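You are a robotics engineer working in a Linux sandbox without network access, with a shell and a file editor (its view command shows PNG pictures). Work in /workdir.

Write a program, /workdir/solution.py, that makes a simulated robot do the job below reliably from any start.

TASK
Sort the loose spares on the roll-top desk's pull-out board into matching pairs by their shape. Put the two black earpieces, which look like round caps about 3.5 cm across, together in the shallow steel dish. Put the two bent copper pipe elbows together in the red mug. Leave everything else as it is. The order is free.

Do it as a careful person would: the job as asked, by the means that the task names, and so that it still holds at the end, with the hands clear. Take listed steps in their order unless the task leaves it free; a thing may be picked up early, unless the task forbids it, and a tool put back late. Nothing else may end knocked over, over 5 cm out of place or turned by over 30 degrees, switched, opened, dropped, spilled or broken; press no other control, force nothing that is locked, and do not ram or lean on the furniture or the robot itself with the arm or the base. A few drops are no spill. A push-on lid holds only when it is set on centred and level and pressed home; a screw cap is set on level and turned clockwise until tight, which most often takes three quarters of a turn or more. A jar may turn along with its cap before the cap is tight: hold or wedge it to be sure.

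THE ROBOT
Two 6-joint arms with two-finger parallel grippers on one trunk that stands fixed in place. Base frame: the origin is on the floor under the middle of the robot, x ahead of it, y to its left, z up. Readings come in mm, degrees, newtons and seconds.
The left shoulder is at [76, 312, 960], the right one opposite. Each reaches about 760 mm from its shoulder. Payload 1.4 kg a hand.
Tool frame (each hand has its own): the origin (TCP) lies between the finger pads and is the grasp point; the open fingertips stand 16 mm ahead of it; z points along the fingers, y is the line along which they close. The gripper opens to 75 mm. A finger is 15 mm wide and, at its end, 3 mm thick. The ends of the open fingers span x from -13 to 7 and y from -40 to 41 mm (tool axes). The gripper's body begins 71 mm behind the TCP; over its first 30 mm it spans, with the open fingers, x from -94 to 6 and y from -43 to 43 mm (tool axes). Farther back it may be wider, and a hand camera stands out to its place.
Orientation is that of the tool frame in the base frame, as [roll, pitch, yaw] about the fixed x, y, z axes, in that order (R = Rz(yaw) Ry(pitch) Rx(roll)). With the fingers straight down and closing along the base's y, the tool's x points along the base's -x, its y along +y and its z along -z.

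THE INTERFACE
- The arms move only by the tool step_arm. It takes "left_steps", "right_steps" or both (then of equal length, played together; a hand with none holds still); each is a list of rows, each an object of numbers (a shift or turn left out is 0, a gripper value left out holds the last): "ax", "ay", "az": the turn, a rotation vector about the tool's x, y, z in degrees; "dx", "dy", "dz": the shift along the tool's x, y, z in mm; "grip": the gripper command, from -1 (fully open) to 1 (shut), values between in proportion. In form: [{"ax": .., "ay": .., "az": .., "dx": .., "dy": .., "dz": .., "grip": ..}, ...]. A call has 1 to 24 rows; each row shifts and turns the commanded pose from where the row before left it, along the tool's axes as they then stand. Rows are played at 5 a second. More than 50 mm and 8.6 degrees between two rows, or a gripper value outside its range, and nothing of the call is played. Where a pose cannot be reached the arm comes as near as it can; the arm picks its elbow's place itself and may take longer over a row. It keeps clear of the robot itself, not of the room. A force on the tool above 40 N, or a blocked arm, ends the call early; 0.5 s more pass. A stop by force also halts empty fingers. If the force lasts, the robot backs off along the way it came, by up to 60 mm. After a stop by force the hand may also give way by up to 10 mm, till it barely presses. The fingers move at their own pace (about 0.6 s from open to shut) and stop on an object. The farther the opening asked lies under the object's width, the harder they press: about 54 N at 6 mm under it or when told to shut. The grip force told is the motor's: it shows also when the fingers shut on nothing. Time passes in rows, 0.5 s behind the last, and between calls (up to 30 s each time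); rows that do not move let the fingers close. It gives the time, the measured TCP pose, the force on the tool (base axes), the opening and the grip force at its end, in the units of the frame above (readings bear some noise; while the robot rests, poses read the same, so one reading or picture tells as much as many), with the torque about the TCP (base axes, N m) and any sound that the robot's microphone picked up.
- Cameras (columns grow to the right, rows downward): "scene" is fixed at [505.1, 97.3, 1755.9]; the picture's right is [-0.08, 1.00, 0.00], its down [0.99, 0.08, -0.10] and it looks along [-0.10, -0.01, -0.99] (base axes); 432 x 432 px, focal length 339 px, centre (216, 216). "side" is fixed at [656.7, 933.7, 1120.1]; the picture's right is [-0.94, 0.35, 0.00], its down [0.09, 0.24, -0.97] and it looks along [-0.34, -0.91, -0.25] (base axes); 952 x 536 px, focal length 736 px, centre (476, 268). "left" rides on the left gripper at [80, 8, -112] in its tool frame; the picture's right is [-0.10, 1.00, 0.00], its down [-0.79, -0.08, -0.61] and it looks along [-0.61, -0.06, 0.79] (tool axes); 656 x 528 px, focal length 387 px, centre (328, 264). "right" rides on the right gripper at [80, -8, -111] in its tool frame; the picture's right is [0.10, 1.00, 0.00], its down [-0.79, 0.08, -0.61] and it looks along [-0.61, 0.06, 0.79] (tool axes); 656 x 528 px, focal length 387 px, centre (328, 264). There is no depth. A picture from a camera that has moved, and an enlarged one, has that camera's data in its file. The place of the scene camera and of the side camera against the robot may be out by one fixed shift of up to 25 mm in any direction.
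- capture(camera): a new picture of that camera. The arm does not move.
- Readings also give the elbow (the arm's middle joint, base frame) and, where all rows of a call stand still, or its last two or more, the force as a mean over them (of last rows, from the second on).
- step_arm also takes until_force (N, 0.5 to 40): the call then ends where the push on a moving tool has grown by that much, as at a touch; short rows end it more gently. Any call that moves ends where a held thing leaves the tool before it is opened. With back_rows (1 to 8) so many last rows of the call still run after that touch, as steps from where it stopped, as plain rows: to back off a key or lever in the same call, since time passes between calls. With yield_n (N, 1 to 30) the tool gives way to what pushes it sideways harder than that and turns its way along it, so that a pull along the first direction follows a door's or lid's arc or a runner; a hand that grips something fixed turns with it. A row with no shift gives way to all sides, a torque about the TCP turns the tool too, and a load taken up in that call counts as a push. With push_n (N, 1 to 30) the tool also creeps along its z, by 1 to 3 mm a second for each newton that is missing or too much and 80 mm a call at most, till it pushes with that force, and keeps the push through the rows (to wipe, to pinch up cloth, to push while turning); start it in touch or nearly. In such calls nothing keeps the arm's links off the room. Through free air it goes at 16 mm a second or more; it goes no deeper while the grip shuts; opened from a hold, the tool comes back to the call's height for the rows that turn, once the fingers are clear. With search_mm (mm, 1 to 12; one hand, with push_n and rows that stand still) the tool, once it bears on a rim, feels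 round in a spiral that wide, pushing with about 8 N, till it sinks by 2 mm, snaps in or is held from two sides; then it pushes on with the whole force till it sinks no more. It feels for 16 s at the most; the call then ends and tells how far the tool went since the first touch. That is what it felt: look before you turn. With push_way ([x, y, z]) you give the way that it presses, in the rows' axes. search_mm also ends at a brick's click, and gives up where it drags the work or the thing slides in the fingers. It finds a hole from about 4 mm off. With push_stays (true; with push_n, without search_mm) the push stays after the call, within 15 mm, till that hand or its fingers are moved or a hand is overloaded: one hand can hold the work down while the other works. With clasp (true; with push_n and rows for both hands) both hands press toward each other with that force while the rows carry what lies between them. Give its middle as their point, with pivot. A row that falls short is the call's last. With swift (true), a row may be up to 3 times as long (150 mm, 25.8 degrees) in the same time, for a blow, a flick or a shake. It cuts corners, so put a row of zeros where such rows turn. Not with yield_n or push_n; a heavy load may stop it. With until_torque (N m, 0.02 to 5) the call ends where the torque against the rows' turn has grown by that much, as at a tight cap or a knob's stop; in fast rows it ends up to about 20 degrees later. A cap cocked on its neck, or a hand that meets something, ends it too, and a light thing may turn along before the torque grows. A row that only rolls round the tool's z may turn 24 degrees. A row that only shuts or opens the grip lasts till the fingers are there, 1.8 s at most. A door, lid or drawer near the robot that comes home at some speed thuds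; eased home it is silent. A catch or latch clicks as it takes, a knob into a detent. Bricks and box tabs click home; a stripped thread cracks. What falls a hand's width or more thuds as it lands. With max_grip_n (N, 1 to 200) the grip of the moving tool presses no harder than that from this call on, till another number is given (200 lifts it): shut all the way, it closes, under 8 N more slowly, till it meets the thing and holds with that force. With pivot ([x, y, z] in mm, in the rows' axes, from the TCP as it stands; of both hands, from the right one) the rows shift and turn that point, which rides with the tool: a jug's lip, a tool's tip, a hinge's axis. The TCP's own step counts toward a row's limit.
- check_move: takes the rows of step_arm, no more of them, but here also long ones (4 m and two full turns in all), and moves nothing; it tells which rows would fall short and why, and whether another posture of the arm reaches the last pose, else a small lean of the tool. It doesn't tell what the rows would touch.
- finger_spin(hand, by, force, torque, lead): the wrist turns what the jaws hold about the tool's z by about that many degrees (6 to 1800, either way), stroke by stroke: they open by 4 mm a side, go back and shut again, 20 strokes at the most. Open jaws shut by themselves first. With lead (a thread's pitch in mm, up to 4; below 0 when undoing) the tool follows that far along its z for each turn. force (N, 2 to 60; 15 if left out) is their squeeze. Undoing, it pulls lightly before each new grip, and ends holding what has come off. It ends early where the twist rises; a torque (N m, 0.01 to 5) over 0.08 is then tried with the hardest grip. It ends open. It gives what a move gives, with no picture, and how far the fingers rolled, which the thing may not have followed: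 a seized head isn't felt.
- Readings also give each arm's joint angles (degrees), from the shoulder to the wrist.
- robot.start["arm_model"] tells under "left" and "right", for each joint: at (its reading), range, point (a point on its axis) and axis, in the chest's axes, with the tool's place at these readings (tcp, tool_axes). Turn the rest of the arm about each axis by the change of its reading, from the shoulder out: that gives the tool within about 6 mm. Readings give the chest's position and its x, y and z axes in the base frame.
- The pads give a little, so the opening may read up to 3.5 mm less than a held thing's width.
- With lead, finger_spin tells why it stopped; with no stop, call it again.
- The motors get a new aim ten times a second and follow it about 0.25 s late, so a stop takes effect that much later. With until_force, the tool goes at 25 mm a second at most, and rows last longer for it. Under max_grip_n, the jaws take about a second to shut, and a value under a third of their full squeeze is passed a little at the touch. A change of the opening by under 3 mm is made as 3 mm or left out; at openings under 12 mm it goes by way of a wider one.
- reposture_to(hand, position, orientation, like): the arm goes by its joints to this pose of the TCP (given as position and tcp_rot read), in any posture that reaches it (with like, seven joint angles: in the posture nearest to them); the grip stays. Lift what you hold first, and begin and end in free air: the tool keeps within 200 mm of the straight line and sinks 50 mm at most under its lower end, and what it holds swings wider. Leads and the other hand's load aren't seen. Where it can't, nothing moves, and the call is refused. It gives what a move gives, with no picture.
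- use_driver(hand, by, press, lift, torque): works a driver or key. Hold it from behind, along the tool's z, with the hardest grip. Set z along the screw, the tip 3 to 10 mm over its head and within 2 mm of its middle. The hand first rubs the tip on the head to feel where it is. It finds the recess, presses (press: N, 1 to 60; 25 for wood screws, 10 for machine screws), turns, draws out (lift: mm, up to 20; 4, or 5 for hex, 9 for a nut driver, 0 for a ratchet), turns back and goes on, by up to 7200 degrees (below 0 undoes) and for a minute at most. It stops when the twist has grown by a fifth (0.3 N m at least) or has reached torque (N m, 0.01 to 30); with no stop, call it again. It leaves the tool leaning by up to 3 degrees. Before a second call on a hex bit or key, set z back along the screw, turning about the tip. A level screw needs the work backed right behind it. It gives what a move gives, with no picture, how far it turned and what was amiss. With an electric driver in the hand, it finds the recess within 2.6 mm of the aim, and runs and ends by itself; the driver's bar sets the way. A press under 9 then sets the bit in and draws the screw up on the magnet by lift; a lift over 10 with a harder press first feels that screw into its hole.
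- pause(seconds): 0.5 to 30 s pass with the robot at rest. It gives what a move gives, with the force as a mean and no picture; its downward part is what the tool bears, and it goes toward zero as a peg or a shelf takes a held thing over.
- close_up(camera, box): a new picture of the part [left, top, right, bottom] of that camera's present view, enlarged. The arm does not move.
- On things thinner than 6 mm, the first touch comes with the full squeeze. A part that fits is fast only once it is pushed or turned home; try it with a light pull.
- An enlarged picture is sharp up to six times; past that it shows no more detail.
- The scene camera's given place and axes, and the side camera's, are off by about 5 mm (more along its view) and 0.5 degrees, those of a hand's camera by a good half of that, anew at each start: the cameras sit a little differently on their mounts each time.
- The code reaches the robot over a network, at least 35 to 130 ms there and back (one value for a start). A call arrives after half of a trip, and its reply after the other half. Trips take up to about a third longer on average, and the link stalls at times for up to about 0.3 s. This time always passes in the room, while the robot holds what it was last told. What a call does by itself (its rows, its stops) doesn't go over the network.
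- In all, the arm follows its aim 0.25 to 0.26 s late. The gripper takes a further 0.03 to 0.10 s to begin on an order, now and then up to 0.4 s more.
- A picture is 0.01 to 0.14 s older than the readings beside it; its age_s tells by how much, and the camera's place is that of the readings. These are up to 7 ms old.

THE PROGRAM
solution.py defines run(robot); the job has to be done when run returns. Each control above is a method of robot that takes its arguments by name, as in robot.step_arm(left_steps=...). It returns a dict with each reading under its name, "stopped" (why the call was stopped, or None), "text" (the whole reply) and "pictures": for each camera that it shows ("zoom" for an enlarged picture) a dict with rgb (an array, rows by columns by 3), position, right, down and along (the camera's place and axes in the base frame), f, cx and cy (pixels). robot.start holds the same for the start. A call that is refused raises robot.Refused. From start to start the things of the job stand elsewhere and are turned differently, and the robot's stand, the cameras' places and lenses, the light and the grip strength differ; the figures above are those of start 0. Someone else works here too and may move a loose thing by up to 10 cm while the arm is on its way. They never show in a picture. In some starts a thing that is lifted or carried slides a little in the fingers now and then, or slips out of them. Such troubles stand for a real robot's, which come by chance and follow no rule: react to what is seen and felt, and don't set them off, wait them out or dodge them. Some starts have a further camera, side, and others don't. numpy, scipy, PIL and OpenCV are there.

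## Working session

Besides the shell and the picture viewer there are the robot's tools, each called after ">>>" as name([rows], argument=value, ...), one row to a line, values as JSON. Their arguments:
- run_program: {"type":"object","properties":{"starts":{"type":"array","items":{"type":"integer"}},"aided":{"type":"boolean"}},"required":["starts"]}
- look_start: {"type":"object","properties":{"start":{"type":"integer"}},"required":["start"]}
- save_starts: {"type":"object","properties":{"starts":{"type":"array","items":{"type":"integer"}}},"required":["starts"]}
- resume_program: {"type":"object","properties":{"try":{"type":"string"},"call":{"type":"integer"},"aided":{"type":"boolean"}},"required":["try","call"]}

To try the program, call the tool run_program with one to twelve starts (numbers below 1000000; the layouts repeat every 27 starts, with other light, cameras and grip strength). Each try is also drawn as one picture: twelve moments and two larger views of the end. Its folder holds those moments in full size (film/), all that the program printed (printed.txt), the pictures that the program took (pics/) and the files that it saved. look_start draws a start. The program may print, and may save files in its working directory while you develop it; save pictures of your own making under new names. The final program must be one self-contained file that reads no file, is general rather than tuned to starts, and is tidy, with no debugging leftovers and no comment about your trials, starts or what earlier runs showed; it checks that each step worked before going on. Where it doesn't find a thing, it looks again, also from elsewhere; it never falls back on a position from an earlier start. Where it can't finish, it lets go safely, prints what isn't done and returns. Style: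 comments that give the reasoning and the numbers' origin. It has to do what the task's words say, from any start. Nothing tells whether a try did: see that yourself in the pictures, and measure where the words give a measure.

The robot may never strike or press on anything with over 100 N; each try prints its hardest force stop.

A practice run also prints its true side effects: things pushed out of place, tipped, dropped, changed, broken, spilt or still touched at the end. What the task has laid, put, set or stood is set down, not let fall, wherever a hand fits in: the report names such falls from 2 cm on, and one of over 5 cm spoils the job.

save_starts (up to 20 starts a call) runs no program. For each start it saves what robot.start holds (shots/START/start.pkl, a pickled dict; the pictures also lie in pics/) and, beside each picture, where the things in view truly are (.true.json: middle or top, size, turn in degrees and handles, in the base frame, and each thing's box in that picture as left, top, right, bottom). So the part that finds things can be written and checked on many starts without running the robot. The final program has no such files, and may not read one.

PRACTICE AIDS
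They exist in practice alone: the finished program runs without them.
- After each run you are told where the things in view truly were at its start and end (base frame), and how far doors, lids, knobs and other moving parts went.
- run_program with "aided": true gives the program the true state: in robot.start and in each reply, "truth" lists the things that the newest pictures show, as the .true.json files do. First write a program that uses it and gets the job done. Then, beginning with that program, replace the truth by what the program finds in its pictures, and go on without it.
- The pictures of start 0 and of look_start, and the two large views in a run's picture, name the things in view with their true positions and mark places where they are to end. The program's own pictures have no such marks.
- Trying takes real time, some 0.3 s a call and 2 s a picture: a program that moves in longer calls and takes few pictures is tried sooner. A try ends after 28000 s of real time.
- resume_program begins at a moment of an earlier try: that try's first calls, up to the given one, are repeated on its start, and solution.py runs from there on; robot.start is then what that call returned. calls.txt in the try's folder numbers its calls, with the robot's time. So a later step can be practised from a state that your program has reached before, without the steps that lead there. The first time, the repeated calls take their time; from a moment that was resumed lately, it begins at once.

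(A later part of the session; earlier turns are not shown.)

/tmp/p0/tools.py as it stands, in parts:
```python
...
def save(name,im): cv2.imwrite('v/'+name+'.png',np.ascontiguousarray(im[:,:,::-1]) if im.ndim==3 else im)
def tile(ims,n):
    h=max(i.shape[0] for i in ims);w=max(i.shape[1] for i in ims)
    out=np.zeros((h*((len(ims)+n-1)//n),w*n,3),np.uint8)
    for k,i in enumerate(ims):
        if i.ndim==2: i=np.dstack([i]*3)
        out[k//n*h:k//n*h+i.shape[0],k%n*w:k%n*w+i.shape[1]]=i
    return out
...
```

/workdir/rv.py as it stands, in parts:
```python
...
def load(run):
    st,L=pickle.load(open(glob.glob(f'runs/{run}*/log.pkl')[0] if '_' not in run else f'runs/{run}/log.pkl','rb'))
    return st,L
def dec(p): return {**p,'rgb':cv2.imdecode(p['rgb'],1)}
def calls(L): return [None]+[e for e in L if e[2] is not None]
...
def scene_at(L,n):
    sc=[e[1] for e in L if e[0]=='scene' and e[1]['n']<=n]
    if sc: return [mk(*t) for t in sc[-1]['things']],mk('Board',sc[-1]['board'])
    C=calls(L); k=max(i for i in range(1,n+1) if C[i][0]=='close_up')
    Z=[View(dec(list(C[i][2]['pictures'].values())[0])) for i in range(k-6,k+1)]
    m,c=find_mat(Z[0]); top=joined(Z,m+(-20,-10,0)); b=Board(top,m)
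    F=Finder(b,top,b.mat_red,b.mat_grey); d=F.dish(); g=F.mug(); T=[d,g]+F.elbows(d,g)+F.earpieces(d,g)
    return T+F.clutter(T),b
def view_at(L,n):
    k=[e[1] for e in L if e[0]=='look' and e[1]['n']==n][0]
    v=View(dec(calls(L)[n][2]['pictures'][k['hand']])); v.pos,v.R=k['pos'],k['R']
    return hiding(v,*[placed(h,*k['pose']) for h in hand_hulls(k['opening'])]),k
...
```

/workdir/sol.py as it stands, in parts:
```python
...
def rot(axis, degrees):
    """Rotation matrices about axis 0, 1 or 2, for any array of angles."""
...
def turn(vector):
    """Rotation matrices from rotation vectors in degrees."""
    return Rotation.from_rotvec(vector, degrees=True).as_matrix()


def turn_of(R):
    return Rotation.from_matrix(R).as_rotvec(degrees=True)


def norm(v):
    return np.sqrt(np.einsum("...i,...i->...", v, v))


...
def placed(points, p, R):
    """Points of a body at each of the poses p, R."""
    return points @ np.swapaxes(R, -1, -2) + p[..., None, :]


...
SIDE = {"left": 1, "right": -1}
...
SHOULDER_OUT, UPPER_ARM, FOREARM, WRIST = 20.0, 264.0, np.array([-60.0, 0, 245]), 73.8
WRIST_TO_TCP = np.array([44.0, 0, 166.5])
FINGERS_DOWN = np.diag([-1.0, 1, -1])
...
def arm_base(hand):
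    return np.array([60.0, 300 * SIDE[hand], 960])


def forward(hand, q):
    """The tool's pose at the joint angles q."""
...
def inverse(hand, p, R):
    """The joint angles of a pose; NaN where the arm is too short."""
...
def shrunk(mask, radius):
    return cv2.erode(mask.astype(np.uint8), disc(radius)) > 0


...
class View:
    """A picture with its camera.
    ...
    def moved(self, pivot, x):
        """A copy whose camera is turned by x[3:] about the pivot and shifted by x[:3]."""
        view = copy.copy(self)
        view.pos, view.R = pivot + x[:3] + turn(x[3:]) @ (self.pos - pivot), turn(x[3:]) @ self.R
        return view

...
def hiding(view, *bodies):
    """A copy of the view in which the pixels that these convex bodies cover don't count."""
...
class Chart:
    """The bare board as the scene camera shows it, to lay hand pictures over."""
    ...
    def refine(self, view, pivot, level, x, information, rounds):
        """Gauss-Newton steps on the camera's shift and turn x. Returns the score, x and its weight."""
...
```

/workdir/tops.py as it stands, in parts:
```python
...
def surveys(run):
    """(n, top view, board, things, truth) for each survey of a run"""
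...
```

View /workdir/v/a.png

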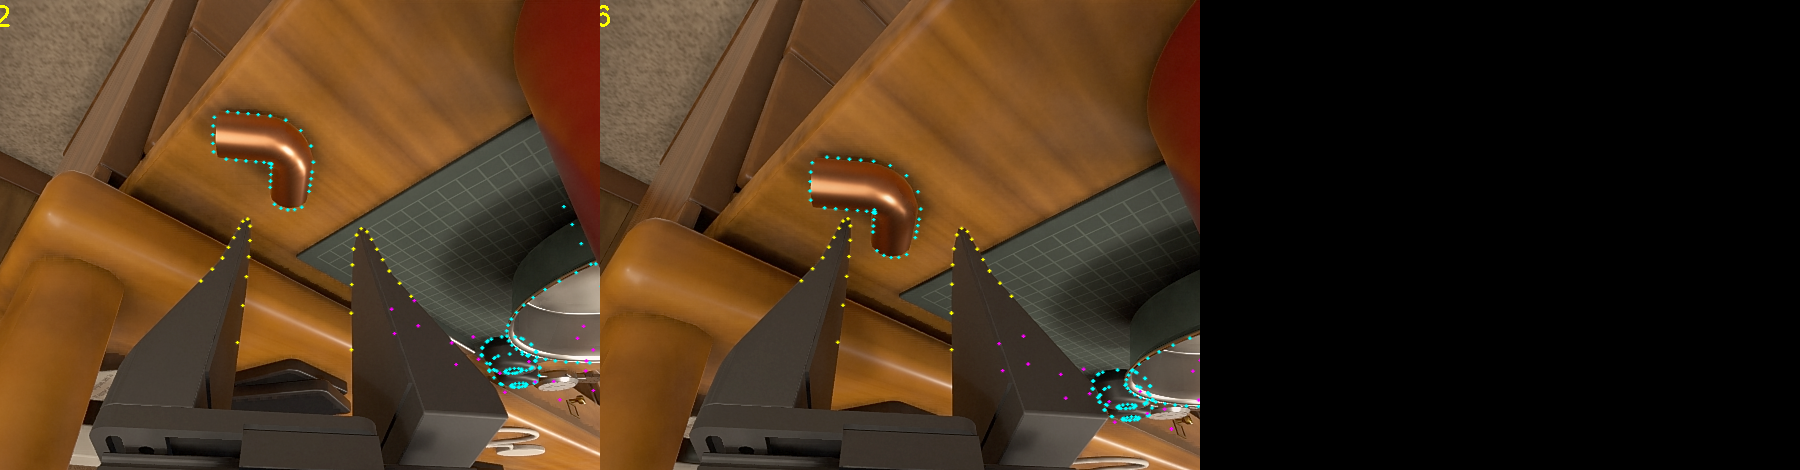

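```bash
cd /workdir && cat > fr.py <<'EOF'
"""free registration (wide prior) of every logged look -> /tmp/fr_RUN.pkl"""
from ft import *
from tops import surveys
from multiprocessing import Pool
import sys
def one(run):
    st,L=load(run);C=calls(L);S={n:(tp,b,T) for n,tp,b,T,tr in surveys(run)};ch={};out=[];n=0;hist={h:[] for h in SIDE}
    info=np.linalg.inv(np.diag([10,10,10,3,3,3.])**2)
    for e in L:
        if e[2] is not None:
            n+=1
            if e[0] in('step_arm','reposture_to'):
                h=e[1].get('hand') or ('left' if 'left_steps' in e[1] else 'right');r=e[2]
                q=inverse(h,np.array(r[h+'_position']),Rotation.from_euler('xyz',r[h+'_tcp_rot'],degrees=True).as_matrix());hist[h].append((n,q,r[h+'_force'],r[h+'_torque']))
        elif e[0]=='look':
            v,k=view_at(L,n);h=k['hand'];m=max(x for x in S if x<=n);tp,b,T=S[m];p,Rr=k['pose']
            if k['load']: v=hiding(v,placed(placed((Elbow if 'elbow' in k['load'][0] else Earpiece).points,*k['load'][1:]),p,Rr))
            v.free=shrunk(v.free>0.5,20 if k['load'] else 8).astype(np.float32)
            if m not in ch: ch={m:Chart(b,tp,T)}
            s,x,H=ch[m].refine(v,p,1,np.zeros(6),info,24)
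            s,x,H=ch[m].refine(v,p,2,x,info,40)
            if s>0.4:
                v2=v.moved(p,x);pic=View(dec(C[n][2]['pictures'][h]))
                out.append(dict(run=run,n=n,hand=h,score=s,x=x,H=H,cam=(v2.pos,v2.R),read=(pic.pos,pic.R),hist=hist[h][-6:],load=bool(k['load']),pose=(p+x[:3],turn(x[3:])@Rr)))
    return out
if __name__=='__main__':
    runs=sum([[r[5:] for r in sorted(glob.glob('runs/'+p))] for p in sys.argv[2:]],[])
    with Pool(2) as P: R=sum(P.map(one,runs,1),[])
    pickle.dump(R,open(f'/tmp/fr_{sys.argv[1]}.pkl','wb'));print(len(R))
EOF
time python3 fr.py a '014_*'; python3 - <<'EOF'
from ft import *
R=pickle.load(open('/tmp/fr_a.pkl','rb'))
for r in R:
    if r['run'] in('014_start16',):
        q=r['hist'][-1][1];p,Rr=forward(r['hand'],q);E=r['cam'][1]@r['read'][1].T
        tcp=r['cam'][0]+E@(p-r['read'][0])
        print(r['n'],r['hand'][0],'L' if r['load'] else ' ','%.2f'%r['score'],'q',q.round(1),'dq',(q-r['hist'][-2][1]).round(1),'err',(tcp-p).round(1),turn_of(E).round(1),'sd',np.sqrt(np.diag(np.linalg.inv(r['H'])))[[0,4]].round(1))
EOF
```

```text
257
12 l   0.74 q [ 37.   42.1  73.2  61.6 114.8 -90.7] dq [ 44.5  54.1 -32.3 -24.5  24.7 -83.1] err [-7.2 -6.7  9.4] [ 0.8  0.7 -5.1] sd [0.6 0.2]
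14 l   0.74 q [  40.6   55.9   49.9   64.6  112.2 -105. ] dq [  3.6  13.9 -23.3   3.1  -2.6 -14.3] err [-6.9 -6.5  9.9] [ 1.4  0.3 -5.2] sd [0.4 0.1]
18 l   0.67 q [11.5 43.8 87.9 49.4 89.9 20.7] dq [-0.6  3.5  0.2 -1.8 -0.2  1.1] err [-4.1  0.5  9.2] [-0.  -2.2 -5.9] sd [0.3 0.2]
20 l   0.67 q [11.3 46.9 87.5 46.9 89.7 20.8] dq [-0.3  3.1 -0.3 -2.5 -0.2  0. ] err [-4.1  1.2  9.3] [-0.1 -2.2 -6. ] sd [0.3 0.2]
25 l L 0.71 q [11.4 45.4 85.8 51.1 89.5 21. ] dq [-0.  0.  0. -0.  0. -0.] err [-3.2  2.2  8.1] [-0.4 -2.2 -5.7] sd [0.3 0.2]
30 l L 0.41 q [ 49.1  63.2  40.4  34.3 100.3   2.6] dq [ 0.3  1.4  2.1 -3.1  0.3  0.1] err [-3.1 -0.1 13.3] [ 3.2 -3.7 -4.5] sd [2.6 0.8]
45 r   0.72 q [ 4.5 49.3 61.1 72.8 65.  86.3] dq [ 12.2  60.8 -44.6 -13.2 -25.4  94.2] err [-7.1  2.9  8.8] [0.3 3.4 2.7] sd [0.7 0.2]
48 r   0.68 q [  41.7   50.6   61.6   54.9  112.4 -109.5] dq [  9.9   1.3   6.8  -2.5  17.1 -71.6] err [  8.6 -10.6  -3.6] [-5.   5.4  2.9] sd [0.4 0.2]
52 r   0.66 q [ 11.3  67.5  40.8  49.5  81.8 -22.7] dq [ 0.1  6.2  0.1 -3.2  0.   0.3] err [-11.9  -8.5  -2.1] [-1.7  4.8  3.3] sd [0.3 0.2]
56 r   0.62 q [ 11.   73.9  33.7  50.5  81.9 -23.2] dq [-0.   0.   0.2 -1.   0.2 -0. ] err [-19.5  -8.9  -3.6] [-1.7  4.9  3.3] sd [0.3 0.2]
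71 r   0.57 q [ 12.7  68.5  38.1  58.7 112.4  74.7] dq [ 20.7  80.7 -68.2 -26.7  22.7  82.9] err [-20.7  -5.6  -3.3] [-1.5  6.9  3.1] sd [0.4 0.5]
74 r   0.55 q [ 11.4  68.6  42.5  54.6 112.1  73.3] dq [-0.5 -0.3 -0.7  0.6 -0.1 -0.1] err [-18.8  -1.4  -2.1] [-1.4  6.8  3.2] sd [0.4 0.5]
79 r L 0.53 q [ 12.4  66.   44.4  56.7 112.2  74.5] dq [ 0.  0. -0.  0.  0.  0.] err [-17.   -5.   -2.5] [-1.2  6.9  3.2] sd [0.5 0.6]
100 l   0.57 q [ 16.3  67.6  43.8  40.   67.6 -37.8] dq [ 24.1  79.5 -62.4 -45.8 -22.6 -29.9] err [-2.5  1.2 14. ] [ 1.7 -4.7 -4.3] sd [0.5 0.3]
104 l   0.52 q [ 16.8  71.8  40.9  39.2  66.1 -37.4] dq [ 0.  -0.2 -1.4  1.3 -0.5  0. ] err [-3.1  1.5 12.1] [ 1.6 -4.7 -4.3] sd [0.4 0.3]
111 l L 0.53 q [ 16.1  69.1  42.4  41.3  67.1 -37.9] dq [ 0. -0. -0.  0.  0.  0.] err [-3.9 -1.9 12.6] [ 1.5 -4.7 -4.6] sd [0.5 0.3]
113 l L 0.49 q [34.8 49.3 76.  21.4 98.2  8.3] dq [ 18.6 -19.7  33.6 -19.9  31.1  46.3] err [-3.3  1.  14. ] [ 2.7 -2.8 -4.7] sd [0.6 0.2]
115 l L 0.41 q [34.9 52.7 73.8 20.3 98.3  8.4] dq [ 0.1  3.4 -2.2 -1.1  0.   0.1] err [-2.5  1.8 13.4] [ 2.7 -2.9 -4.6] sd [0.6 0.4]
130 l   0.64 q [  9.9  49.7  88.7  -4.   69.4 -12.3] dq [ 17.8  61.4 -17.1 -89.7 -21.2  -4.6] err [-5.3  3.7 16. ] [ 3.7 -4.6 -3.2] sd [0.7 0.1]
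133 l   0.63 q [ 11.3  56.5  81.7  -4.5  68.9 -11.2] dq [ 0.1 -0.1 -0.  -0.3 -1.   0.5] err [-5.6  4.5 15.3] [ 3.7 -4.6 -3.1] sd [0.8 0.2]
139 l L 0.63 q [ 10.3  50.8  87.8  -3.2  69.1 -12.4] dq [-0.  -0.1  0.1 -0.   0.   0.1] err [-6.3  1.1 15.1] [ 3.6 -4.6 -3.5] sd [0.5 0.1]
real	1m17.348s
user	2m21.320s
sys	0m5.627s
```

```bash
cd /workdir && python3 fr.py b '013_*' '012_*' && python3 - <<'EOF'
from ft import *
R=pickle.load(open('/tmp/fr_a.pkl','rb'))+pickle.load(open('/tmp/fr_b.pkl','rb'))
for r in R:
    q=r['hist'][-1][1];p,Rr=forward(r['hand'],q);E=r['cam'][1]@r['read'][1].T
    r['q']=q;r['p']=p;r['err']=r['cam'][0]+E@(p-r['read'][0])-p;r['rot']=turn_of(E)
k=0;D=[]
for a,b in zip(R,R[1:]):
    if a['run']==b['run'] and a['hand']==b['hand'] and norm(a['p']-b['p'])<60 and np.abs(a['q']-b['q']).max()<12:
        k+=1;d=b['err']-a['err'];h=rot(2,-SIDE[a['hand']]*a['q'][0]);D.append(np.r_[d@h,(b['rot']-a['rot'])@h])
        if norm(d)>3.3: print(a['run'],a['n'],b['n'],a['hand'][0],'L' if b['load'] else ' ','q',b['q'][1:4].round(),'dq',(b['q']-a['q'])[:4].round(1),'dp',((b['p']-a['p'])@h).round(),'derr',(d@h).round(1),((b['rot']-a['rot'])@h).round(1))
print(k,np.median(np.abs(D),0))
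EOF
```

```text
740
014_start13 89 95 l L q [65. 49. 37.] dq [-0.6 -4.4  4.4  1. ] dp [-11.   7.  18.] derr [-0.4 -3.9 -0.9] [-0.1  0.1 -0.2]
014_start13 121 131 l L q [53. 83. -6.] dq [-0.3 -3.2  1.2  2.5] dp [-4.  5. 18.] derr [-0.1 -3.5 -1.1] [-0.2  0.1 -0.3]
014_start15 19 22 l   q [50. 79. 46.] dq [ 0.7  0.9  4.5 -4.7] dp [ -9.  -5. -25.] derr [0.6 3.5 0.7] [ 0.1 -0.1  0.3]
014_start15 22 27 l L q [48. 77. 49.] dq [-0.3 -1.6 -1.3  3.3] dp [-2.  2. 17.] derr [-0.4 -3.  -1.8] [-0.   0.  -0.3]
014_start15 45 53 r L q [68. 44. 59.] dq [-0.4  0.1 -4.1  4.9] dp [-1. -3. 16.] derr [-0.4  3.2 -0.7] [-0.1  0.   0.1]
014_start15 74 76 l   q [70. 40. 44.] dq [ 1.1  5.8 -5.8 -0.2] dp [ 10. -11. -24.] derr [-3.6  0.9  0. ] [ 0.1 -0.1  0. ]
014_start15 76 82 l L q [66. 42. 46.] dq [-1.  -3.4  1.8  2.6] dp [-8. 10. 21.] derr [ 0.8 -3.8 -1.5] [-0.1  0.2 -0.3]
014_start15 105 110 l L q [ 43. 101. -14.] dq [-1.8 -5.5  4.4  2.4] dp [-18.  14.  19.] derr [-1.2 -3.2 -0.9] [-0.2  0.1 -0.6]
014_start16 52 56 r   q [74. 34. 51.] dq [-0.3  6.4 -7.1  1.1] dp [  9.  -4. -25.] derr [-7.5  1.1 -1.5] [0.  0.2 0.1]
014_start16 71 74 r   q [69. 43. 55.] dq [-1.3  0.1  4.4 -4. ] dp [ -5. -12. -21.] derr [2.8 3.7 1.2] [ 0.1 -0.1  0.1]
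014_start16 74 79 r L q [66. 44. 57.] dq [ 1.  -2.6  1.9  2.1] dp [-9.  9. 14.] derr [ 1.  -3.9 -0.4] [ 0.2  0.1 -0. ]
014_start16 104 111 l L q [69. 42. 41.] dq [-0.6 -2.8  1.5  2.1] dp [-6.  9. 16.] derr [ 0.2 -3.4  0.4] [-0.1  0.  -0.3]
014_start16 133 139 l L q [51. 88. -3.] dq [-1.  -5.8  6.1  1.3] dp [-21.  11.  16.] derr [-0.  -3.5 -0.2] [-0.1  0.  -0.4]
014_start19 64 74 r L q [68. 55. 55.] dq [-1.4 -1.3 -1.8  4.6] dp [ -1. -14.  16.] derr [-0.9  3.8 -0.3] [-0.2  0.1  0.3]
014_start19 96 101 l L q [62. 52. 41.] dq [-0.7 -4.6  4.7  1.5] dp [-15.   7.  17.] derr [-0.  -3.4 -0.8] [-0.1  0.  -0.3]
014_start23 113 119 l L q [55. 79.  2.] dq [ 0.  -2.6  0.4  3. ] dp [-4.  0. 16.] derr [-0. -4. -1.] [-0.1 -0.1 -0.3]
014_start25 124 129 l L q [56. 78.  5.] dq [-0.5 -3.   1.4  2.5] dp [-7.  3. 16.] derr [ 0.  -3.4 -1. ] [-0.1  0.  -0.3]
014_start34 60 62 r L q [58. 37. 72.] dq [ 0.  -0.   0.4 -0.2] dp [-1.  0. -2.] derr [-0.2  0.  -4.1] [-0. -0.  0.]
014_start34 83 93 l L q [72. 38. 33.] dq [-0.2 -2.2 -0.2  3. ] dp [-3.  3. 19.] derr [-0.7 -3.8 -1.4] [ 0.   0.1 -0.3]
014_start34 95 98 l L q [62. 54. 35.] dq [-1.3  2.6 -1.1 -2. ] dp [  4.  11. -17.] derr [ 0.5 -3.3  0.1] [-0.1  0.  -0.2]
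014_start34 115 120 l L q [58. 72.  4.] dq [-1.  -5.5  5.9  0.3] dp [-15.   9.  19.] derr [-0.8 -4.3 -0.5] [-0.   0.2 -0.4]
014_start36 53 58 r L q [72. 47. 12.] dq [-0.3 -3.5  3.7  0.9] dp [-8. -2. 12.] derr [-0.4  3.7 -1.3] [ 0.1 -0.2  0.4]
014_start36 79 89 l L q [68. 44. 38.] dq [-0.6 -3.2  2.2  2.5] dp [-9.  7. 16.] derr [-0.8 -3.7 -0.7] [ 0.   0.1 -0.3]
014_start40 82 89 l L q [65. 50. 38.] dq [-1.  -3.8  3.6  1.2] dp [-10.  11.  15.] derr [-0.5 -3.8 -0.9] [-0.   0.  -0.2]
014_start40 111 116 l L q [52. 81. -1.] dq [-0.2 -3.6  1.6  2. ] dp [-6.  2. 20.] derr [-0.5 -3.9 -1.2] [-0.1  0.  -0.3]
014_start42 80 85 l L q [65. 45. 46.] dq [-1.2 -3.   1.8  3.2] dp [-12.  12.  16.] derr [ 0.3 -4.2 -1.6] [-0.1  0.3 -0.4]
014_start42 111 116 l L q [47. 93. -6.] dq [-1.4 -4.5  3.1  2.9] dp [-13.  12.  18.] derr [-0.7 -3.3 -1.1] [-0.3  0.1 -0.6]
014_start50 84 91 l L q [69. 41. 46.] dq [-0.2 -2.3  0.   3.4] dp [-7.  2. 19.] derr [-0.9 -3.2 -1. ] [-0.1  0.1 -0.3]
014_start52 111 116 l L q [55. 79.  2.] dq [-0.1 -2.9  0.6  2.3] dp [-2.  2. 19.] derr [-0.2 -3.3 -0.6] [ 0.   0.1 -0.3]
013_start12 108 113 l L q [52. 83. -0.] dq [-0.4 -3.3  1.5  2.4] dp [-6.  4. 17.] derr [-0.3 -3.2 -1.4] [-0.2  0.1 -0.5]
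013_start13 55 65 r L q [75. 30. 56.] dq [ 0.2 -1.2 -1.6  3.2] dp [-3.  2. 17.] derr [-3.1  0.  -1.5] [-0.1  0.1  0.1]
013_start14 85 95 l L q [72. 40. 32.] dq [-0.3 -2.5  1.1  2.5] dp [-6.  4. 15.] derr [-0.4 -3.6 -0.6] [-0.1 -0.1 -0.2]
013_start14 118 128 l L q [64. 61. 11.] dq [-0.6 -3.6  2.4  2.4] dp [-9.  5. 18.] derr [-0.5 -3.6 -1.4] [-0.3 -0.  -0.6]
013_start15 64 74 r L q [70. 41. 50.] dq [-0.8 -2.   0.7  3.1] dp [-8. -8. 12.] derr [-0.3  3.3 -1. ] [-0.1  0.2  0.3]
013_start15 93 104 l   q [66. 44. 45.] dq [-0.5 -0.8  1.5 -0.4] dp [-3.  3.  0.] derr [-7.7  6.8  5.1] [-0.  -1.   0.1]
013_start15 106 111 l L q [69. 36. 48.] dq [-0.4 -0.6 -3.8  5. ] dp [-2.  4. 21.] derr [-3.9 -3.5 -1.9] [ 0.  -0.  -0.2]
013_start15 148 158 l L q [48. 89. -4.] dq [-1.4 -4.6  3.9  1.9] dp [-14.  12.  16.] derr [-0.8 -3.2 -1.3] [-0.3  0.3 -0.5]
013_start16 50 52 r   q [71. 38. 48.] dq [-0.3  4.9 -4.3 -0.2] dp [  7.  -3. -24.] derr [-3.4  1.1  0. ] [0.1 0.1 0. ]
013_start16 115 120 l L q [51. 86. -5.] dq [-0.5 -4.9  4.7  0.2] dp [-12.   5.  19.] derr [ 0.1 -3.3 -0.8] [-0.  -0.  -0.3]
013_start17 89 99 l L q [62. 54. 40.] dq [-1.4 -4.2  3.4  2.5] dp [-13.  14.  18.] derr [-0.3 -3.5 -1. ] [-0.1  0.1 -0.3]
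013_start17 121 126 l L q [52. 84. -0.] dq [-0.8 -4.   2.6  2.3] dp [-9.  8. 18.] derr [-0.7 -3.4 -0.9] [-0.1 -0.1 -0.4]
013_start18 78 84 l L q [73. 38. 59.] dq [-0.2 -0.9 -2.5  4.2] dp [-1.  2. 19.] derr [-1.1 -3.2 -0.7] [ 0.1  0.  -0.3]
013_start19 53 62 r L q [68. 53. 57.] dq [-1.5 -1.4 -1.5  3.9] dp [ -0. -14.  17.] derr [-1.   4.  -0.6] [-0.  -0.   0.1]
013_start19 87 92 l L q [69. 38. 47.] dq [-0.3 -2.3  0.1  2.8] dp [-5.  2. 19.] derr [-0.2 -3.9 -1.5] [-0.   0.1 -0.4]
013_start19 112 117 l L q [50. 87. -5.] dq [-0.6 -3.3  1.2  2.8] dp [-6.  5. 18.] derr [-0.5 -3.5 -1. ] [ 0.   0.  -0.2]
013_start22 118 123 l L q [53. 83.  4.] dq [-0.9 -4.4  3.4  1.4] dp [-10.   8.  20.] derr [ 0.4 -3.5 -0.6] [-0.   0.  -0.2]
013_start23 48 50 r   q [71. 45. 59.] dq [ 0.2  0.8  3.5 -4.1] dp [ -3.   2. -23.] derr [ 0.  -3.3  0.1] [ 0.5 -0.  -0.3]
013_start23 103 113 l L q [54. 82. -1.] dq [-0.1 -3.   0.8  2.5] dp [-3.  2. 19.] derr [ 0.5 -4.3 -0.9] [-0.1 -0.1 -0.3]
012_start1 49 55 l L q [65. 53. 28.] dq [-0.2 -4.8  5.8 -0.9] dp [-10.   1.  16.] derr [-0.4 -4.1 -0.4] [0.2 0.  0.1]
012_start1 78 88 l L q [58. 60. 46.] dq [-0.4 -1.8 -1.2  3.7] dp [-3.  4. 19.] derr [-0.4 -3.4 -0.7] [-0.1  0.1 -0.4]
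012_start10 50 53 r   q [75. 37. 40.] dq [ 0.8  4.5 -5.1  0.8] dp [  4.   9. -18.] derr [-1.8 -3.6 -0.2] [-0.2  0.1 -0.5]
012_start10 53 63 r L q [72. 38. 43.] dq [-0.8 -2.4  1.   2.5] dp [-5. -8. 16.] derr [ 0.6  4.2 -0.7] [0.1 0.  0.5]
012_start10 92 102 l L q [73. 38. 36.] dq [-0.2 -2.1 -0.5  2.9] dp [-1.  3. 20.] derr [ 0.2 -5.1 -1.3] [-0.3  0.1 -0.4]
012_start10 135 145 l L q [62. 64. 11.] dq [-0.4 -3.9  2.9  1.9] dp [-8.  6. 18.] derr [-0.2 -3.6 -0.9] [-0.2  0.1 -0.5]
012_start20 113 123 l L q [61. 62. 17.] dq [-1.6 -6.9  9.4 -1.2] dp [-20.  17.  16.] derr [-0.9 -3.2 -0.7] [-0.   0.1 -0.2]
012_start20 152 159 l L q [54. 82. -6.] dq [-1.3 -7.5 10.  -1.3] dp [-27.  12.  17.] derr [-0.8 -3.1 -1. ] [-0.1  0.3 -0.2]
012_start24 92 100 l L q [69. 37. 48.] dq [-0.2 -2.2 -2.3  4. ] dp [ 1.  2. 30.] derr [-0.1 -3.9 -0.6] [ 0.  -0.  -0.3]
012_start24 124 129 l L q [54. 81.  2.] dq [-0.4 -3.2  0.9  3.9] dp [-8.  4. 17.] derr [ 0.2 -4.4 -1. ] [-0.1 -0.2 -0.2]
012_start26 83 95 l L q [74. 43. 12.] dq [ 0.5  0.9 -0.1 -0.1] dp [-2. -4. -9.] derr [-0.2 -4.2 -1.4] [-0.  -0.  -0.4]
012_start26 121 131 l L q [75. 40. 13.] dq [-0.2 -4.5  5.4 -0.3] dp [-7.  2. 14.] derr [-1.  -3.1 -1.1] [-0.   0.2 -0.3]
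012_start3 90 100 l L q [67. 51. 23.] dq [-1.2 -5.1  5.7  0.6] dp [-12.  11.  18.] derr [-0.5 -3.3 -0.8] [-0.   0.2 -0.1]
012_start3 126 136 l L q [61. 66.  8.] dq [-1.  -6.4  8.  -0.1] dp [-19.  10.  17.] derr [-0.7 -4.3 -1.2] [-0.   0.  -0.2]
012_start4 56 65 r L q [71. 40. 56.] dq [ 0.8 -1.2 -0.7  4.1] dp [-9.  9. 12.] derr [-1.  -3.1 -0.5] [0.1 0.2 0.2]
012_start4 88 97 l L q [68. 45. 38.] dq [-0.1 -2.8  1.9  2.2] dp [-9.  2. 14.] derr [-0.6 -3.5 -1.8] [ 0.2  0.3 -0.2]
012_start6 151 156 l L q [65. 45. 52.] dq [-0.5 -2.6  1.   2.8] dp [-9.  6. 17.] derr [-0.4 -4.1 -1.1] [ 0.   0.1 -0.2]
012_start6 223 230 l L q [51. 87. -7.] dq [-0.5 -2.5  0.4  3. ] dp [-5.  3. 14.] derr [-0.7 -3.1 -1.1] [-0.2  0.2 -0.5]
012_start8 75 80 l L q [67. 43. 50.] dq [-0.7 -2.5  0.5  2.5] dp [-4.  7. 19.] derr [ 0.1 -3.1 -1.4] [-0.1  0.2 -0.3]
012_start8 101 106 l L q [51. 84. -2.] dq [-0.3 -2.4 -0.2  3.5] dp [-3.  2. 16.] derr [-1.1 -3.  -1.5] [-0.2  0.1 -0.6]
358 [0.3  0.93 0.51 0.08 0.07 0.12]
```

```bash
cd /workdir && cat > fr2.py <<'EOF'
from ft import *
R=pickle.load(open('/tmp/fr_a.pkl','rb'))+pickle.load(open('/tmp/fr_b.pkl','rb'))
for r in R:
    q=r['hist'][-1][1];p,Rr=forward(r['hand'],q);E=r['cam'][1]@r['read'][1].T
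    r['q']=q;r['p']=p;r['err']=r['cam'][0]+E@(p-r['read'][0])-p;r['rot']=turn_of(E)
EOF
python3 - <<'EOF'
from fr2 import *
O=[]
for a,b in zip(R,R[1:]):
    if a['run']==b['run'] and a['hand']==b['hand'] and norm(a['p']-b['p'])<60 and np.abs(a['q']-b['q']).max()<12 and min(a['q'][2],b['q'][2])<41:
        d=b['err']-a['err'];h=rot(2,-SIDE[a['hand']]*a['q'][0])
        O.append((a['run'],a['n'],a['hand'][0],'L' if b['load'] else ' ','el %.0f>%.0f'%(a['q'][2],b['q'][2]),'sh %.0f'%b['q'][1],'dr %.1f'%((b['p']-a['p'])@h)[0],'derr %.1f %.1f'%tuple((d@h)[[0,2]]),'pitch %.1f'%((b['rot']-a['rot'])@h)[1]))
for o in sorted(O,key=lambda o:(int(o[0].split('start')[1]),o[0])): print(*o)
EOF
```

```text
012_start1 57 l L el 38>45 sh 56 dr -2.8 derr -0.0 -0.6 pitch 0.1
012_start3 54 r   el 40>42 sh 70 dr -1.4 derr -0.2 -0.1 pitch -0.2
012_start4 27 l L el 38>38 sh 64 dr 0.5 derr 0.2 0.5 pitch 0.0
012_start4 53 r   el 41>41 sh 72 dr 2.5 derr 0.5 0.1 pitch -0.1
012_start4 56 r L el 41>40 sh 71 dr -8.5 derr -1.0 -0.5 pitch 0.2
012_start5 199 r   el 36>38 sh 71 dr -1.2 derr 0.8 0.2 pitch -0.2
012_start8 55 l L el 39>41 sh 58 dr 0.4 derr -0.5 -0.4 pitch 0.1
012_start10 50 r   el 42>37 sh 75 dr 4.4 derr -1.8 -0.2 pitch 0.1
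012_start10 53 r L el 37>38 sh 72 dr -5.0 derr 0.6 -0.7 pitch 0.0
012_start10 90 l   el 38>38 sh 75 dr -3.7 derr -0.6 -0.1 pitch -0.1
012_start10 92 l L el 38>38 sh 73 dr -1.3 derr 0.2 -1.3 pitch 0.1
013_start11 51 r L el 43>40 sh 69 dr -1.2 derr -0.6 -1.9 pitch -0.1
013_start13 52 r   el 40>32 sh 76 dr 9.1 derr -2.8 0.5 pitch 0.1
013_start13 55 r L el 32>30 sh 75 dr -2.5 derr -3.1 -1.5 pitch 0.1
014_start13 56 r   el 43>35 sh 75 dr 10.4 derr -2.4 0.0 pitch 0.1
014_start13 59 r L el 35>38 sh 72 dr -9.7 derr 0.3 -0.9 pitch 0.2
013_start14 30 l L el 41>38 sh 62 dr 5.8 derr 0.5 -0.0 pitch 0.0
013_start14 83 l   el 39>39 sh 74 dr 1.5 derr 0.1 -0.4 pitch 0.2
013_start14 85 l L el 39>40 sh 72 dr -5.8 derr -0.4 -0.6 pitch -0.1
013_start15 62 r   el 43>40 sh 72 dr 5.3 derr -0.1 -0.5 pitch -0.1
013_start15 64 r L el 40>41 sh 70 dr -7.7 derr -0.3 -1.0 pitch 0.2
013_start15 104 l   el 44>40 sh 70 dr 13.6 derr -2.7 -0.3 pitch -0.0
013_start15 106 l L el 40>36 sh 69 dr -1.8 derr -3.9 -1.9 pitch -0.0
014_start15 74 l   el 46>40 sh 70 dr 10.1 derr -3.6 0.0 pitch -0.1
014_start15 76 l L el 40>42 sh 66 dr -8.0 derr 0.8 -1.5 pitch 0.2
013_start16 50 r   el 42>38 sh 71 dr 6.5 derr -3.4 0.0 pitch 0.1
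013_start16 52 r L el 38>35 sh 71 dr -1.1 derr -1.8 -2.4 pitch 0.1
014_start16 52 r   el 41>34 sh 74 dr 8.7 derr -7.5 -1.5 pitch 0.2
014_start16 71 r   el 38>43 sh 69 dr -5.3 derr 2.8 1.2 pitch -0.1
014_start16 100 l   el 44>41 sh 72 dr 2.6 derr -0.6 -1.9 pitch -0.0
014_start16 104 l L el 41>42 sh 69 dr -5.8 derr 0.2 0.4 pitch 0.0
013_start17 60 r   el 39>40 sh 71 dr -2.2 derr 0.0 -0.2 pitch 0.1
013_start17 62 r L el 40>37 sh 70 dr -0.1 derr -1.0 -0.9 pitch 0.1
013_start18 54 l L el 36>36 sh 60 dr 0.0 derr -0.1 -0.6 pitch -0.1
013_start18 58 l L el 39>39 sh 58 dr 4.0 derr 0.2 0.4 pitch -0.0
013_start18 76 l   el 38>40 sh 74 dr -5.0 derr 0.3 -0.6 pitch 0.2
013_start18 78 l L el 40>38 sh 73 dr -1.3 derr -1.1 -0.7 pitch 0.0
013_start19 85 l   el 38>38 sh 71 dr 1.7 derr -0.1 0.4 pitch 0.0
013_start19 87 l L el 38>38 sh 69 dr -5.0 derr -0.2 -1.5 pitch 0.1
014_start19 28 l   el 38>37 sh 72 dr 4.3 derr -0.9 -1.0 pitch 0.1
014_start19 30 l L el 37>34 sh 72 dr -3.9 derr -0.5 -1.2 pitch 0.1
012_start20 73 r   el 37>35 sh 78 dr 3.3 derr -0.1 -0.0 pitch -0.1
012_start20 75 r L el 35>39 sh 75 dr -8.1 derr -1.1 -0.8 pitch 0.0
013_start22 21 l L el 41>38 sh 70 dr -1.9 derr -0.3 -0.8 pitch 0.1
012_start24 90 l   el 37>40 sh 72 dr -4.1 derr 0.2 0.0 pitch 0.1
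012_start24 92 l L el 40>37 sh 69 dr 1.0 derr -0.1 -0.6 pitch -0.0
014_start25 51 r   el 41>41 sh 68 dr -25.2 derr 0.4 0.5 pitch 0.2
012_start26 119 l   el 39>35 sh 80 dr 5.6 derr 1.0 -0.1 pitch -0.1
012_start26 121 l L el 35>40 sh 75 dr -7.3 derr -1.0 -1.1 pitch 0.2
014_start34 60 r L el 37>37 sh 58 dr -0.7 derr -0.2 -4.1 pitch -0.0
014_start34 81 l   el 38>38 sh 75 dr 0.3 derr 0.2 -0.6 pitch 0.1
014_start34 83 l L el 38>38 sh 72 dr -3.2 derr -0.7 -1.4 pitch 0.1
014_start36 60 r L el 38>45 sh 56 dr -4.7 derr -0.0 -0.7 pitch 0.0
014_start40 53 r   el 46>39 sh 72 dr 4.2 derr -1.2 -0.1 pitch 0.1
014_start40 55 r L el 39>41 sh 70 dr -3.9 derr 0.5 -1.2 pitch 0.1
014_start50 51 r   el 41>41 sh 73 dr -2.9 derr -0.0 -0.9 pitch 0.1
014_start50 53 r L el 41>41 sh 71 dr 1.1 derr -0.5 -0.7 pitch 0.0
014_start50 82 l   el 39>41 sh 71 dr -1.2 derr 0.1 -0.4 pitch -0.0
014_start52 55 r L el 41>41 sh 71 dr -6.8 derr -0.8 -0.9 pitch 0.0
```

```bash
cd /workdir && python3 - <<'EOF'
from fr2 import *
st,L=load('014_start16');C=calls(L)
print([(n,C[n][2]['chest position'],C[n][2]['right_elbow']) for n in (50,51,53,54,55,57,58,59)])
print(C[57][2]['text'][:1500])
ns=[n for n in range(1,len(C)) if C[n][0]=='capture' and C[n][1]['camera']=='scene'];print(ns)
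ims=[cv2.resize(dec(C[n][2]['pictures']['scene'])['rgb'],None,fx=1.4,fy=1.4) for n in ns[1:4]]
for a,b in ((1,2),): ims.append(np.clip(128+3*(ims[a].astype(int)-ims[b]),0,255).astype(np.uint8))
save('a',tile(ims[1:],3))
EOF
ls runs/014_start16/film | head -30
```

```text
[(50, [-0.2, -0.1, 960.1], [306.8, -250.9, 1087.0]), (51, [-0.2, -0.1, 960.1], [318.9, -247.9, 1061.0]), (53, [-0.2, -0.1, 960.1], [326.8, -248.0, 1040.0]), (54, [-0.2, -0.1, 960.1], [328.0, -247.9, 1034.1]), (55, [-0.2, -0.1, 960.1], [328.9, -248.0, 1033.1]), (57, [-0.2, -0.1, 960.1], [331.0, -247.0, 1022.9]), (58, [-0.2, -0.1, 960.1], [332.1, -247.0, 1019.9]), (59, [-0.2, -0.1, 960.1], [332.1, -247.0, 1019.9])]
t: 134.7
left_position: [228.1, 329.9, 1020.0]
left_tcp_rot: [179.8, 0.0, -180.0]
left_force: [0.4, -1.0, -0.6]
left_torque: [0.01, 0.01, 0.02]
left_width: 0.0
left_finger_force: 6.1
left_joint angles: [-7.8, -11.9, 0.0, 106.2, 85.7, 90.2, -7.9]
left_elbow: [25.8, 295.0, 1218.0]
right_position: [635.0, -180.5, 773.2]
right_tcp_rot: [-177.6, 24.7, -143.4]
right_force: [9.2, 1.4, -0.2]
right_torque: [0.0, 0.0, 0.0]
right_width: 41.0
right_finger_force: 0.1
right_joint angles: [11.1, 76.2, 0.0, 30.4, 49.9, 81.9, -23.2]
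right_elbow: [331.0, -247.0, 1022.9]
right joints allow a turn about the tool's z of: [140.0, -90.0]
chest position: [-0.2, -0.1, 960.1]
chest axes: [[1.0, 0.0, 0.0], [0.0, 1.0, 0.0], [0.0, 0.0, 1.0]]
stops so far: 1, the hardest at 40 N
stopped in row 7 (right hand): the force on the tool passed its limit at 40 N (the readings are from after the stop); the commanded pose is now the measured one
[3, 4, 37, 62, 91, 121, 152]
00_0s.png
01_5s.png
02_44s.png
03_67s.png
04_86s.png
05_119s.png
06_142s.png
07_172s.png
08_197s.png
09_237s.png
10_287s.png
11_310s.png
```

View /workdir/v/a.png

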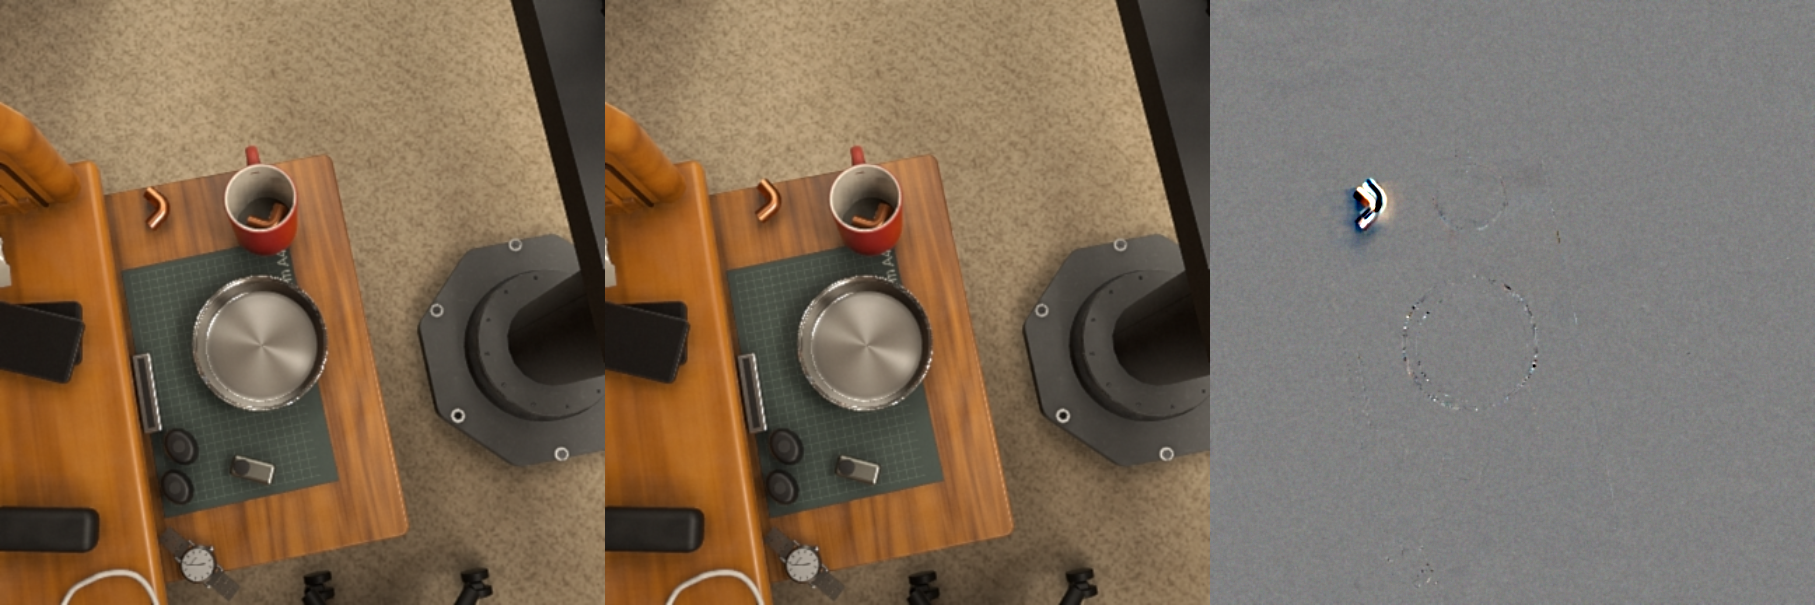

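```bash
cd /workdir && cat >> fr2.py <<'EOF'
SH={}
for run in {r['run'] for r in R}:
    st,L=load(run);T,b=scene_at(L,14);tr=[t for t in st['truth'] if 'dish' in t['name']][0] if 'truth' in st else None
    d=[t for t in T if isinstance(t,Dish)][0]
    SH[run]=np.r_[d.p[:2]-tr['centre'][:2],b.z-735] if tr else None
def stretch(hand,p,Rr):
    w=p-Rr@WRIST_TO_TCP-arm_base(hand);hd=np.degrees(np.arctan2(w[1],w[0]));M=rot(2,-hd)@Rr@FINGERS_DOWN;pitch=np.arctan2(M[0,2],M[2,2])+np.pi
    return np.hypot(norm(w[:2])-SHOULDER_OUT-WRIST*np.sin(pitch),w[2]-WRIST*np.cos(pitch))
for r in R:
    if SH[r['run']] is None: continue
    p,Rr=forward(r['hand'],r['q']);r['true']=(p+r['err']-SH[r['run']],turn(r['rot'])@Rr)
    r['sr'],r['st']=stretch(r['hand'],p,Rr),stretch(r['hand'],*r['true'])
R=[r for r in R if 'st' in r]
EOF
python3 - <<'EOF'
from fr2 import *
print('max',UPPER_ARM+norm(FOREARM))
for r in sorted(R,key=lambda r:-r['st'])[:45]: print(r['run'],r['n'],r['hand'][0],'el %.0f'%r['q'][2],'read %.1f true %.1f'%(r['sr'],r['st']),'err',(r['err']-SH[r['run']]).round(),r['rot'].round(1))
EOF
```

```text
max 516.2399651125888
013_start15 93 l el 42 read 500.2 true 523.8 err [ -7.   0. -23.] [2.7 8.  1.5]
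014_start42 80 l el 43 read 499.6 true 519.0 err [ -9.   3. -17.] [2.7 7.3 2. ]
014_start15 15 l el 44 read 498.2 true 518.6 err [ -2.   0. -11.] [3.4 6.8 0.6]
012_start10 254 r el 41 read 502.0 true 518.4 err [  8.  -4. -10.] [ 1.2  6.3 -3.4]
013_start15 15 l el 45 read 497.6 true 518.2 err [ -1.   0. -12.] [3.5 6.8 0.6]
014_start42 85 l el 45 read 497.5 true 517.9 err [ -9.  -1. -19.] [2.6 7.6 1.6]
012_start10 222 r el 42 read 500.2 true 517.4 err [  9.  -4. -11.] [ 0.9  6.1 -3.5]
014_start15 138 l el 46 read 496.1 true 517.2 err [  0.  -7. -12.] [1.3 7.4 0.7]
013_start16 58 r el 35 read 507.0 true 515.4 err [-11. -10. -13.] [-1.6  5.   3.4]
013_start16 52 r el 38 read 504.6 true 515.1 err [ -9. -10. -11.] [-1.7  4.9  3.3]
014_start16 56 r el 34 read 508.5 true 514.5 err [-14. -10. -13.] [-1.7  4.9  3.3]
014_start16 52 r el 41 read 502.0 true 514.5 err [ -7. -10. -11.] [-1.7  4.8  3.3]
014_start19 36 l el 34 read 508.1 true 514.3 err [-4.  4. -6.] [ 1.   3.1 -1.8]
013_start16 47 r el 44 read 498.0 true 514.1 err [ 14. -15. -11.] [-5.   5.5  2.8]
014_start42 78 l el 48 read 492.9 true 514.0 err [ -6.   2. -17.] [2.4 7.3 2.1]
012_start10 63 r el 38 read 504.5 true 513.7 err [ -9.  -6. -16.] [ 0.9  7.2 -2.8]
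012_start10 53 r el 37 read 505.5 true 513.5 err [ -8. -10. -15.] [ 0.8  7.1 -3.3]
013_start15 106 l el 40 read 503.3 true 513.5 err [-15.  10. -19.] [2.4 7.1 1.6]
013_start16 50 r el 42 read 500.2 true 513.2 err [ -6. -10. -11.] [-1.7  4.8  3.3]
014_start16 71 r el 38 read 504.6 true 513.2 err [-15.  -7. -12.] [-1.5  6.9  3.1]
012_start3 54 r el 40 read 503.0 true 513.1 err [ 1.  2. -1.] [-0.6  2.1  0.1]
012_start8 73 l el 41 read 501.4 true 513.0 err [-5.  8. -8.] [0.4 4.6 1. ]
014_start15 76 l el 40 read 502.3 true 512.8 err [-15.   9. -18.] [2.4 6.9 1.5]
014_start19 30 l el 37 read 506.0 true 512.7 err [-3.  7. -4.] [ 0.9  3.  -1.5]
013_start15 111 l el 36 read 506.8 true 512.5 err [-20.   8. -20.] [2.5 7.1 1.4]
013_start17 67 r el 37 read 505.5 true 512.5 err [-1.  2. -3.] [-3.2  0.6  1.9]
013_start19 87 l el 38 read 504.7 true 512.3 err [-3.  6. -8.] [ 1.6  2.4 -1.2]
012_start8 80 l el 43 read 500.1 true 512.2 err [ -5.   5. -10.] [0.4 4.7 0.6]
012_start8 75 l el 42 read 500.6 true 512.2 err [-5.  8. -8.] [0.5 4.6 0.9]
014_start15 82 l el 42 read 500.4 true 512.1 err [-15.   6. -19.] [2.4 7.2 1.2]
013_start19 85 l el 38 read 504.7 true 512.1 err [-3.  5. -8.] [ 1.6  2.3 -1.2]
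013_start19 92 l el 38 read 504.6 true 512.1 err [ -4.   2. -10.] [ 1.6  2.4 -1.6]
013_start17 60 r el 39 read 504.0 true 511.7 err [-0.  2. -2.] [-3.   0.4  2. ]
014_start16 74 r el 43 read 500.0 true 511.6 err [-13.  -3. -11.] [-1.4  6.8  3.2]
014_start19 28 l el 38 read 504.5 true 511.4 err [-2.  6. -3.] [ 0.9  2.8 -1.5]
013_start11 57 r el 40 read 503.1 true 511.4 err [ -6. -11.  -7.] [-2.1  4.  -2.1]
013_start15 104 l el 44 read 498.6 true 511.3 err [-13.   8. -18.] [2.5 7.1 1.6]
013_start17 62 r el 40 read 502.5 true 510.5 err [ 0.  1. -2.] [-3.   0.5  1.9]
014_start16 79 r el 44 read 497.9 true 510.5 err [-12.  -7. -12.] [-1.2  6.9  3.2]
012_start20 18 l el 39 read 504.0 true 510.3 err [ 0.  4. -5.] [0.3 1.9 1.3]
012_start3 56 r el 42 read 501.0 true 510.3 err [ 0.  2. -1.] [-0.4  2.   0.1]
014_start42 15 l el 45 read 497.7 true 510.3 err [ -3.   5. -18.] [2.9 6.5 1.4]
012_start10 50 r el 42 read 500.4 true 510.2 err [ -7.  -6. -15.] [ 1.1  7.  -2.7]
013_start11 49 r el 42 read 500.7 true 510.1 err [ -5. -10.  -3.] [-2.1  3.8 -2. ]
014_start15 74 l el 46 read 495.6 true 509.8 err [-12.   8. -18.] [2.4 7.1 1.5]
```

```bash
cd /workdir && python3 - <<'EOF'
from fr2 import *
A=[]
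for r in R:
    if 470<r['sr'] and r['st']<508:
        p,Rr=forward(r['hand'],r['q']);A.append((r['st']-r['sr'],stretch(r['hand'],p,r['true'][1])-r['sr']))
A=np.array(A);c=np.polyfit(A[:,1],A[:,0],1);print(len(A),c,np.std(A[:,0]-np.polyval(c,A[:,1])),np.std(A[:,0]),np.percentile(A[:,0],[5,50,95]))
E=np.array([r['err']-SH[r['run']] for r in R if r['st']<508]);print(E.mean(0),E.std(0))
for r in sorted(R,key=lambda r:-r['st'])[:36]:
    p,Rr=forward(r['hand'],r['q']);print(r['run'],r['n'],'el %.0f'%r['q'][2],'true %.1f'%r['st'],'pred %.1f'%(r['sr']+np.polyval(c,stretch(r['hand'],p,r['true'][1])-r['sr'])))
EOF
```

```text
534 [ 0.8  -2.23] 3.4425498312487295 7.661254168335683 [-16.74   0.21   9.1 ]
[-0.87  1.35 -1.92] [3.51 6.09 5.91]
013_start15 93 el 42 true 523.8 pred 525.2
014_start42 80 el 43 true 519.0 pred 521.8
014_start15 15 el 44 true 518.6 pred 516.2
012_start10 254 el 41 true 518.4 pred 509.6
013_start15 15 el 45 true 518.2 pred 515.7
014_start42 85 el 45 true 517.9 pred 521.0
012_start10 222 el 42 true 517.4 pred 507.5
014_start15 138 el 46 true 517.2 pred 513.7
013_start16 58 el 35 true 515.4 pred 523.3
013_start16 52 el 38 true 515.1 pred 520.5
014_start16 56 el 34 true 514.5 pred 524.6
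014_start16 52 el 41 true 514.5 pred 517.7
014_start19 36 el 34 true 514.3 pred 515.5
013_start16 47 el 44 true 514.1 pred 511.6
014_start42 78 el 48 true 514.0 pred 514.9
012_start10 63 el 38 true 513.7 pred 518.4
012_start10 53 el 37 true 513.5 pred 518.2
013_start15 106 el 40 true 513.5 pred 524.5
013_start16 50 el 42 true 513.2 pred 515.8
014_start16 71 el 38 true 513.2 pred 524.1
012_start3 54 el 40 true 513.1 pred 508.3
012_start8 73 el 41 true 513.0 pred 513.7
014_start15 76 el 40 true 512.8 pred 523.1
014_start19 30 el 37 true 512.7 pred 513.3
013_start15 111 el 36 true 512.5 pred 528.4
013_start17 67 el 37 true 512.5 pred 509.6
013_start19 87 el 38 true 512.3 pred 512.4
012_start8 80 el 43 true 512.2 pred 513.2
012_start8 75 el 42 true 512.2 pred 512.8
014_start15 82 el 42 true 512.1 pred 522.3
013_start19 85 el 38 true 512.1 pred 512.4
013_start19 92 el 38 true 512.1 pred 512.9
013_start17 60 el 39 true 511.7 pred 507.7
014_start16 74 el 43 true 511.6 pred 519.1
014_start19 28 el 38 true 511.4 pred 511.2
013_start11 57 el 40 true 511.4 pred 516.0
```

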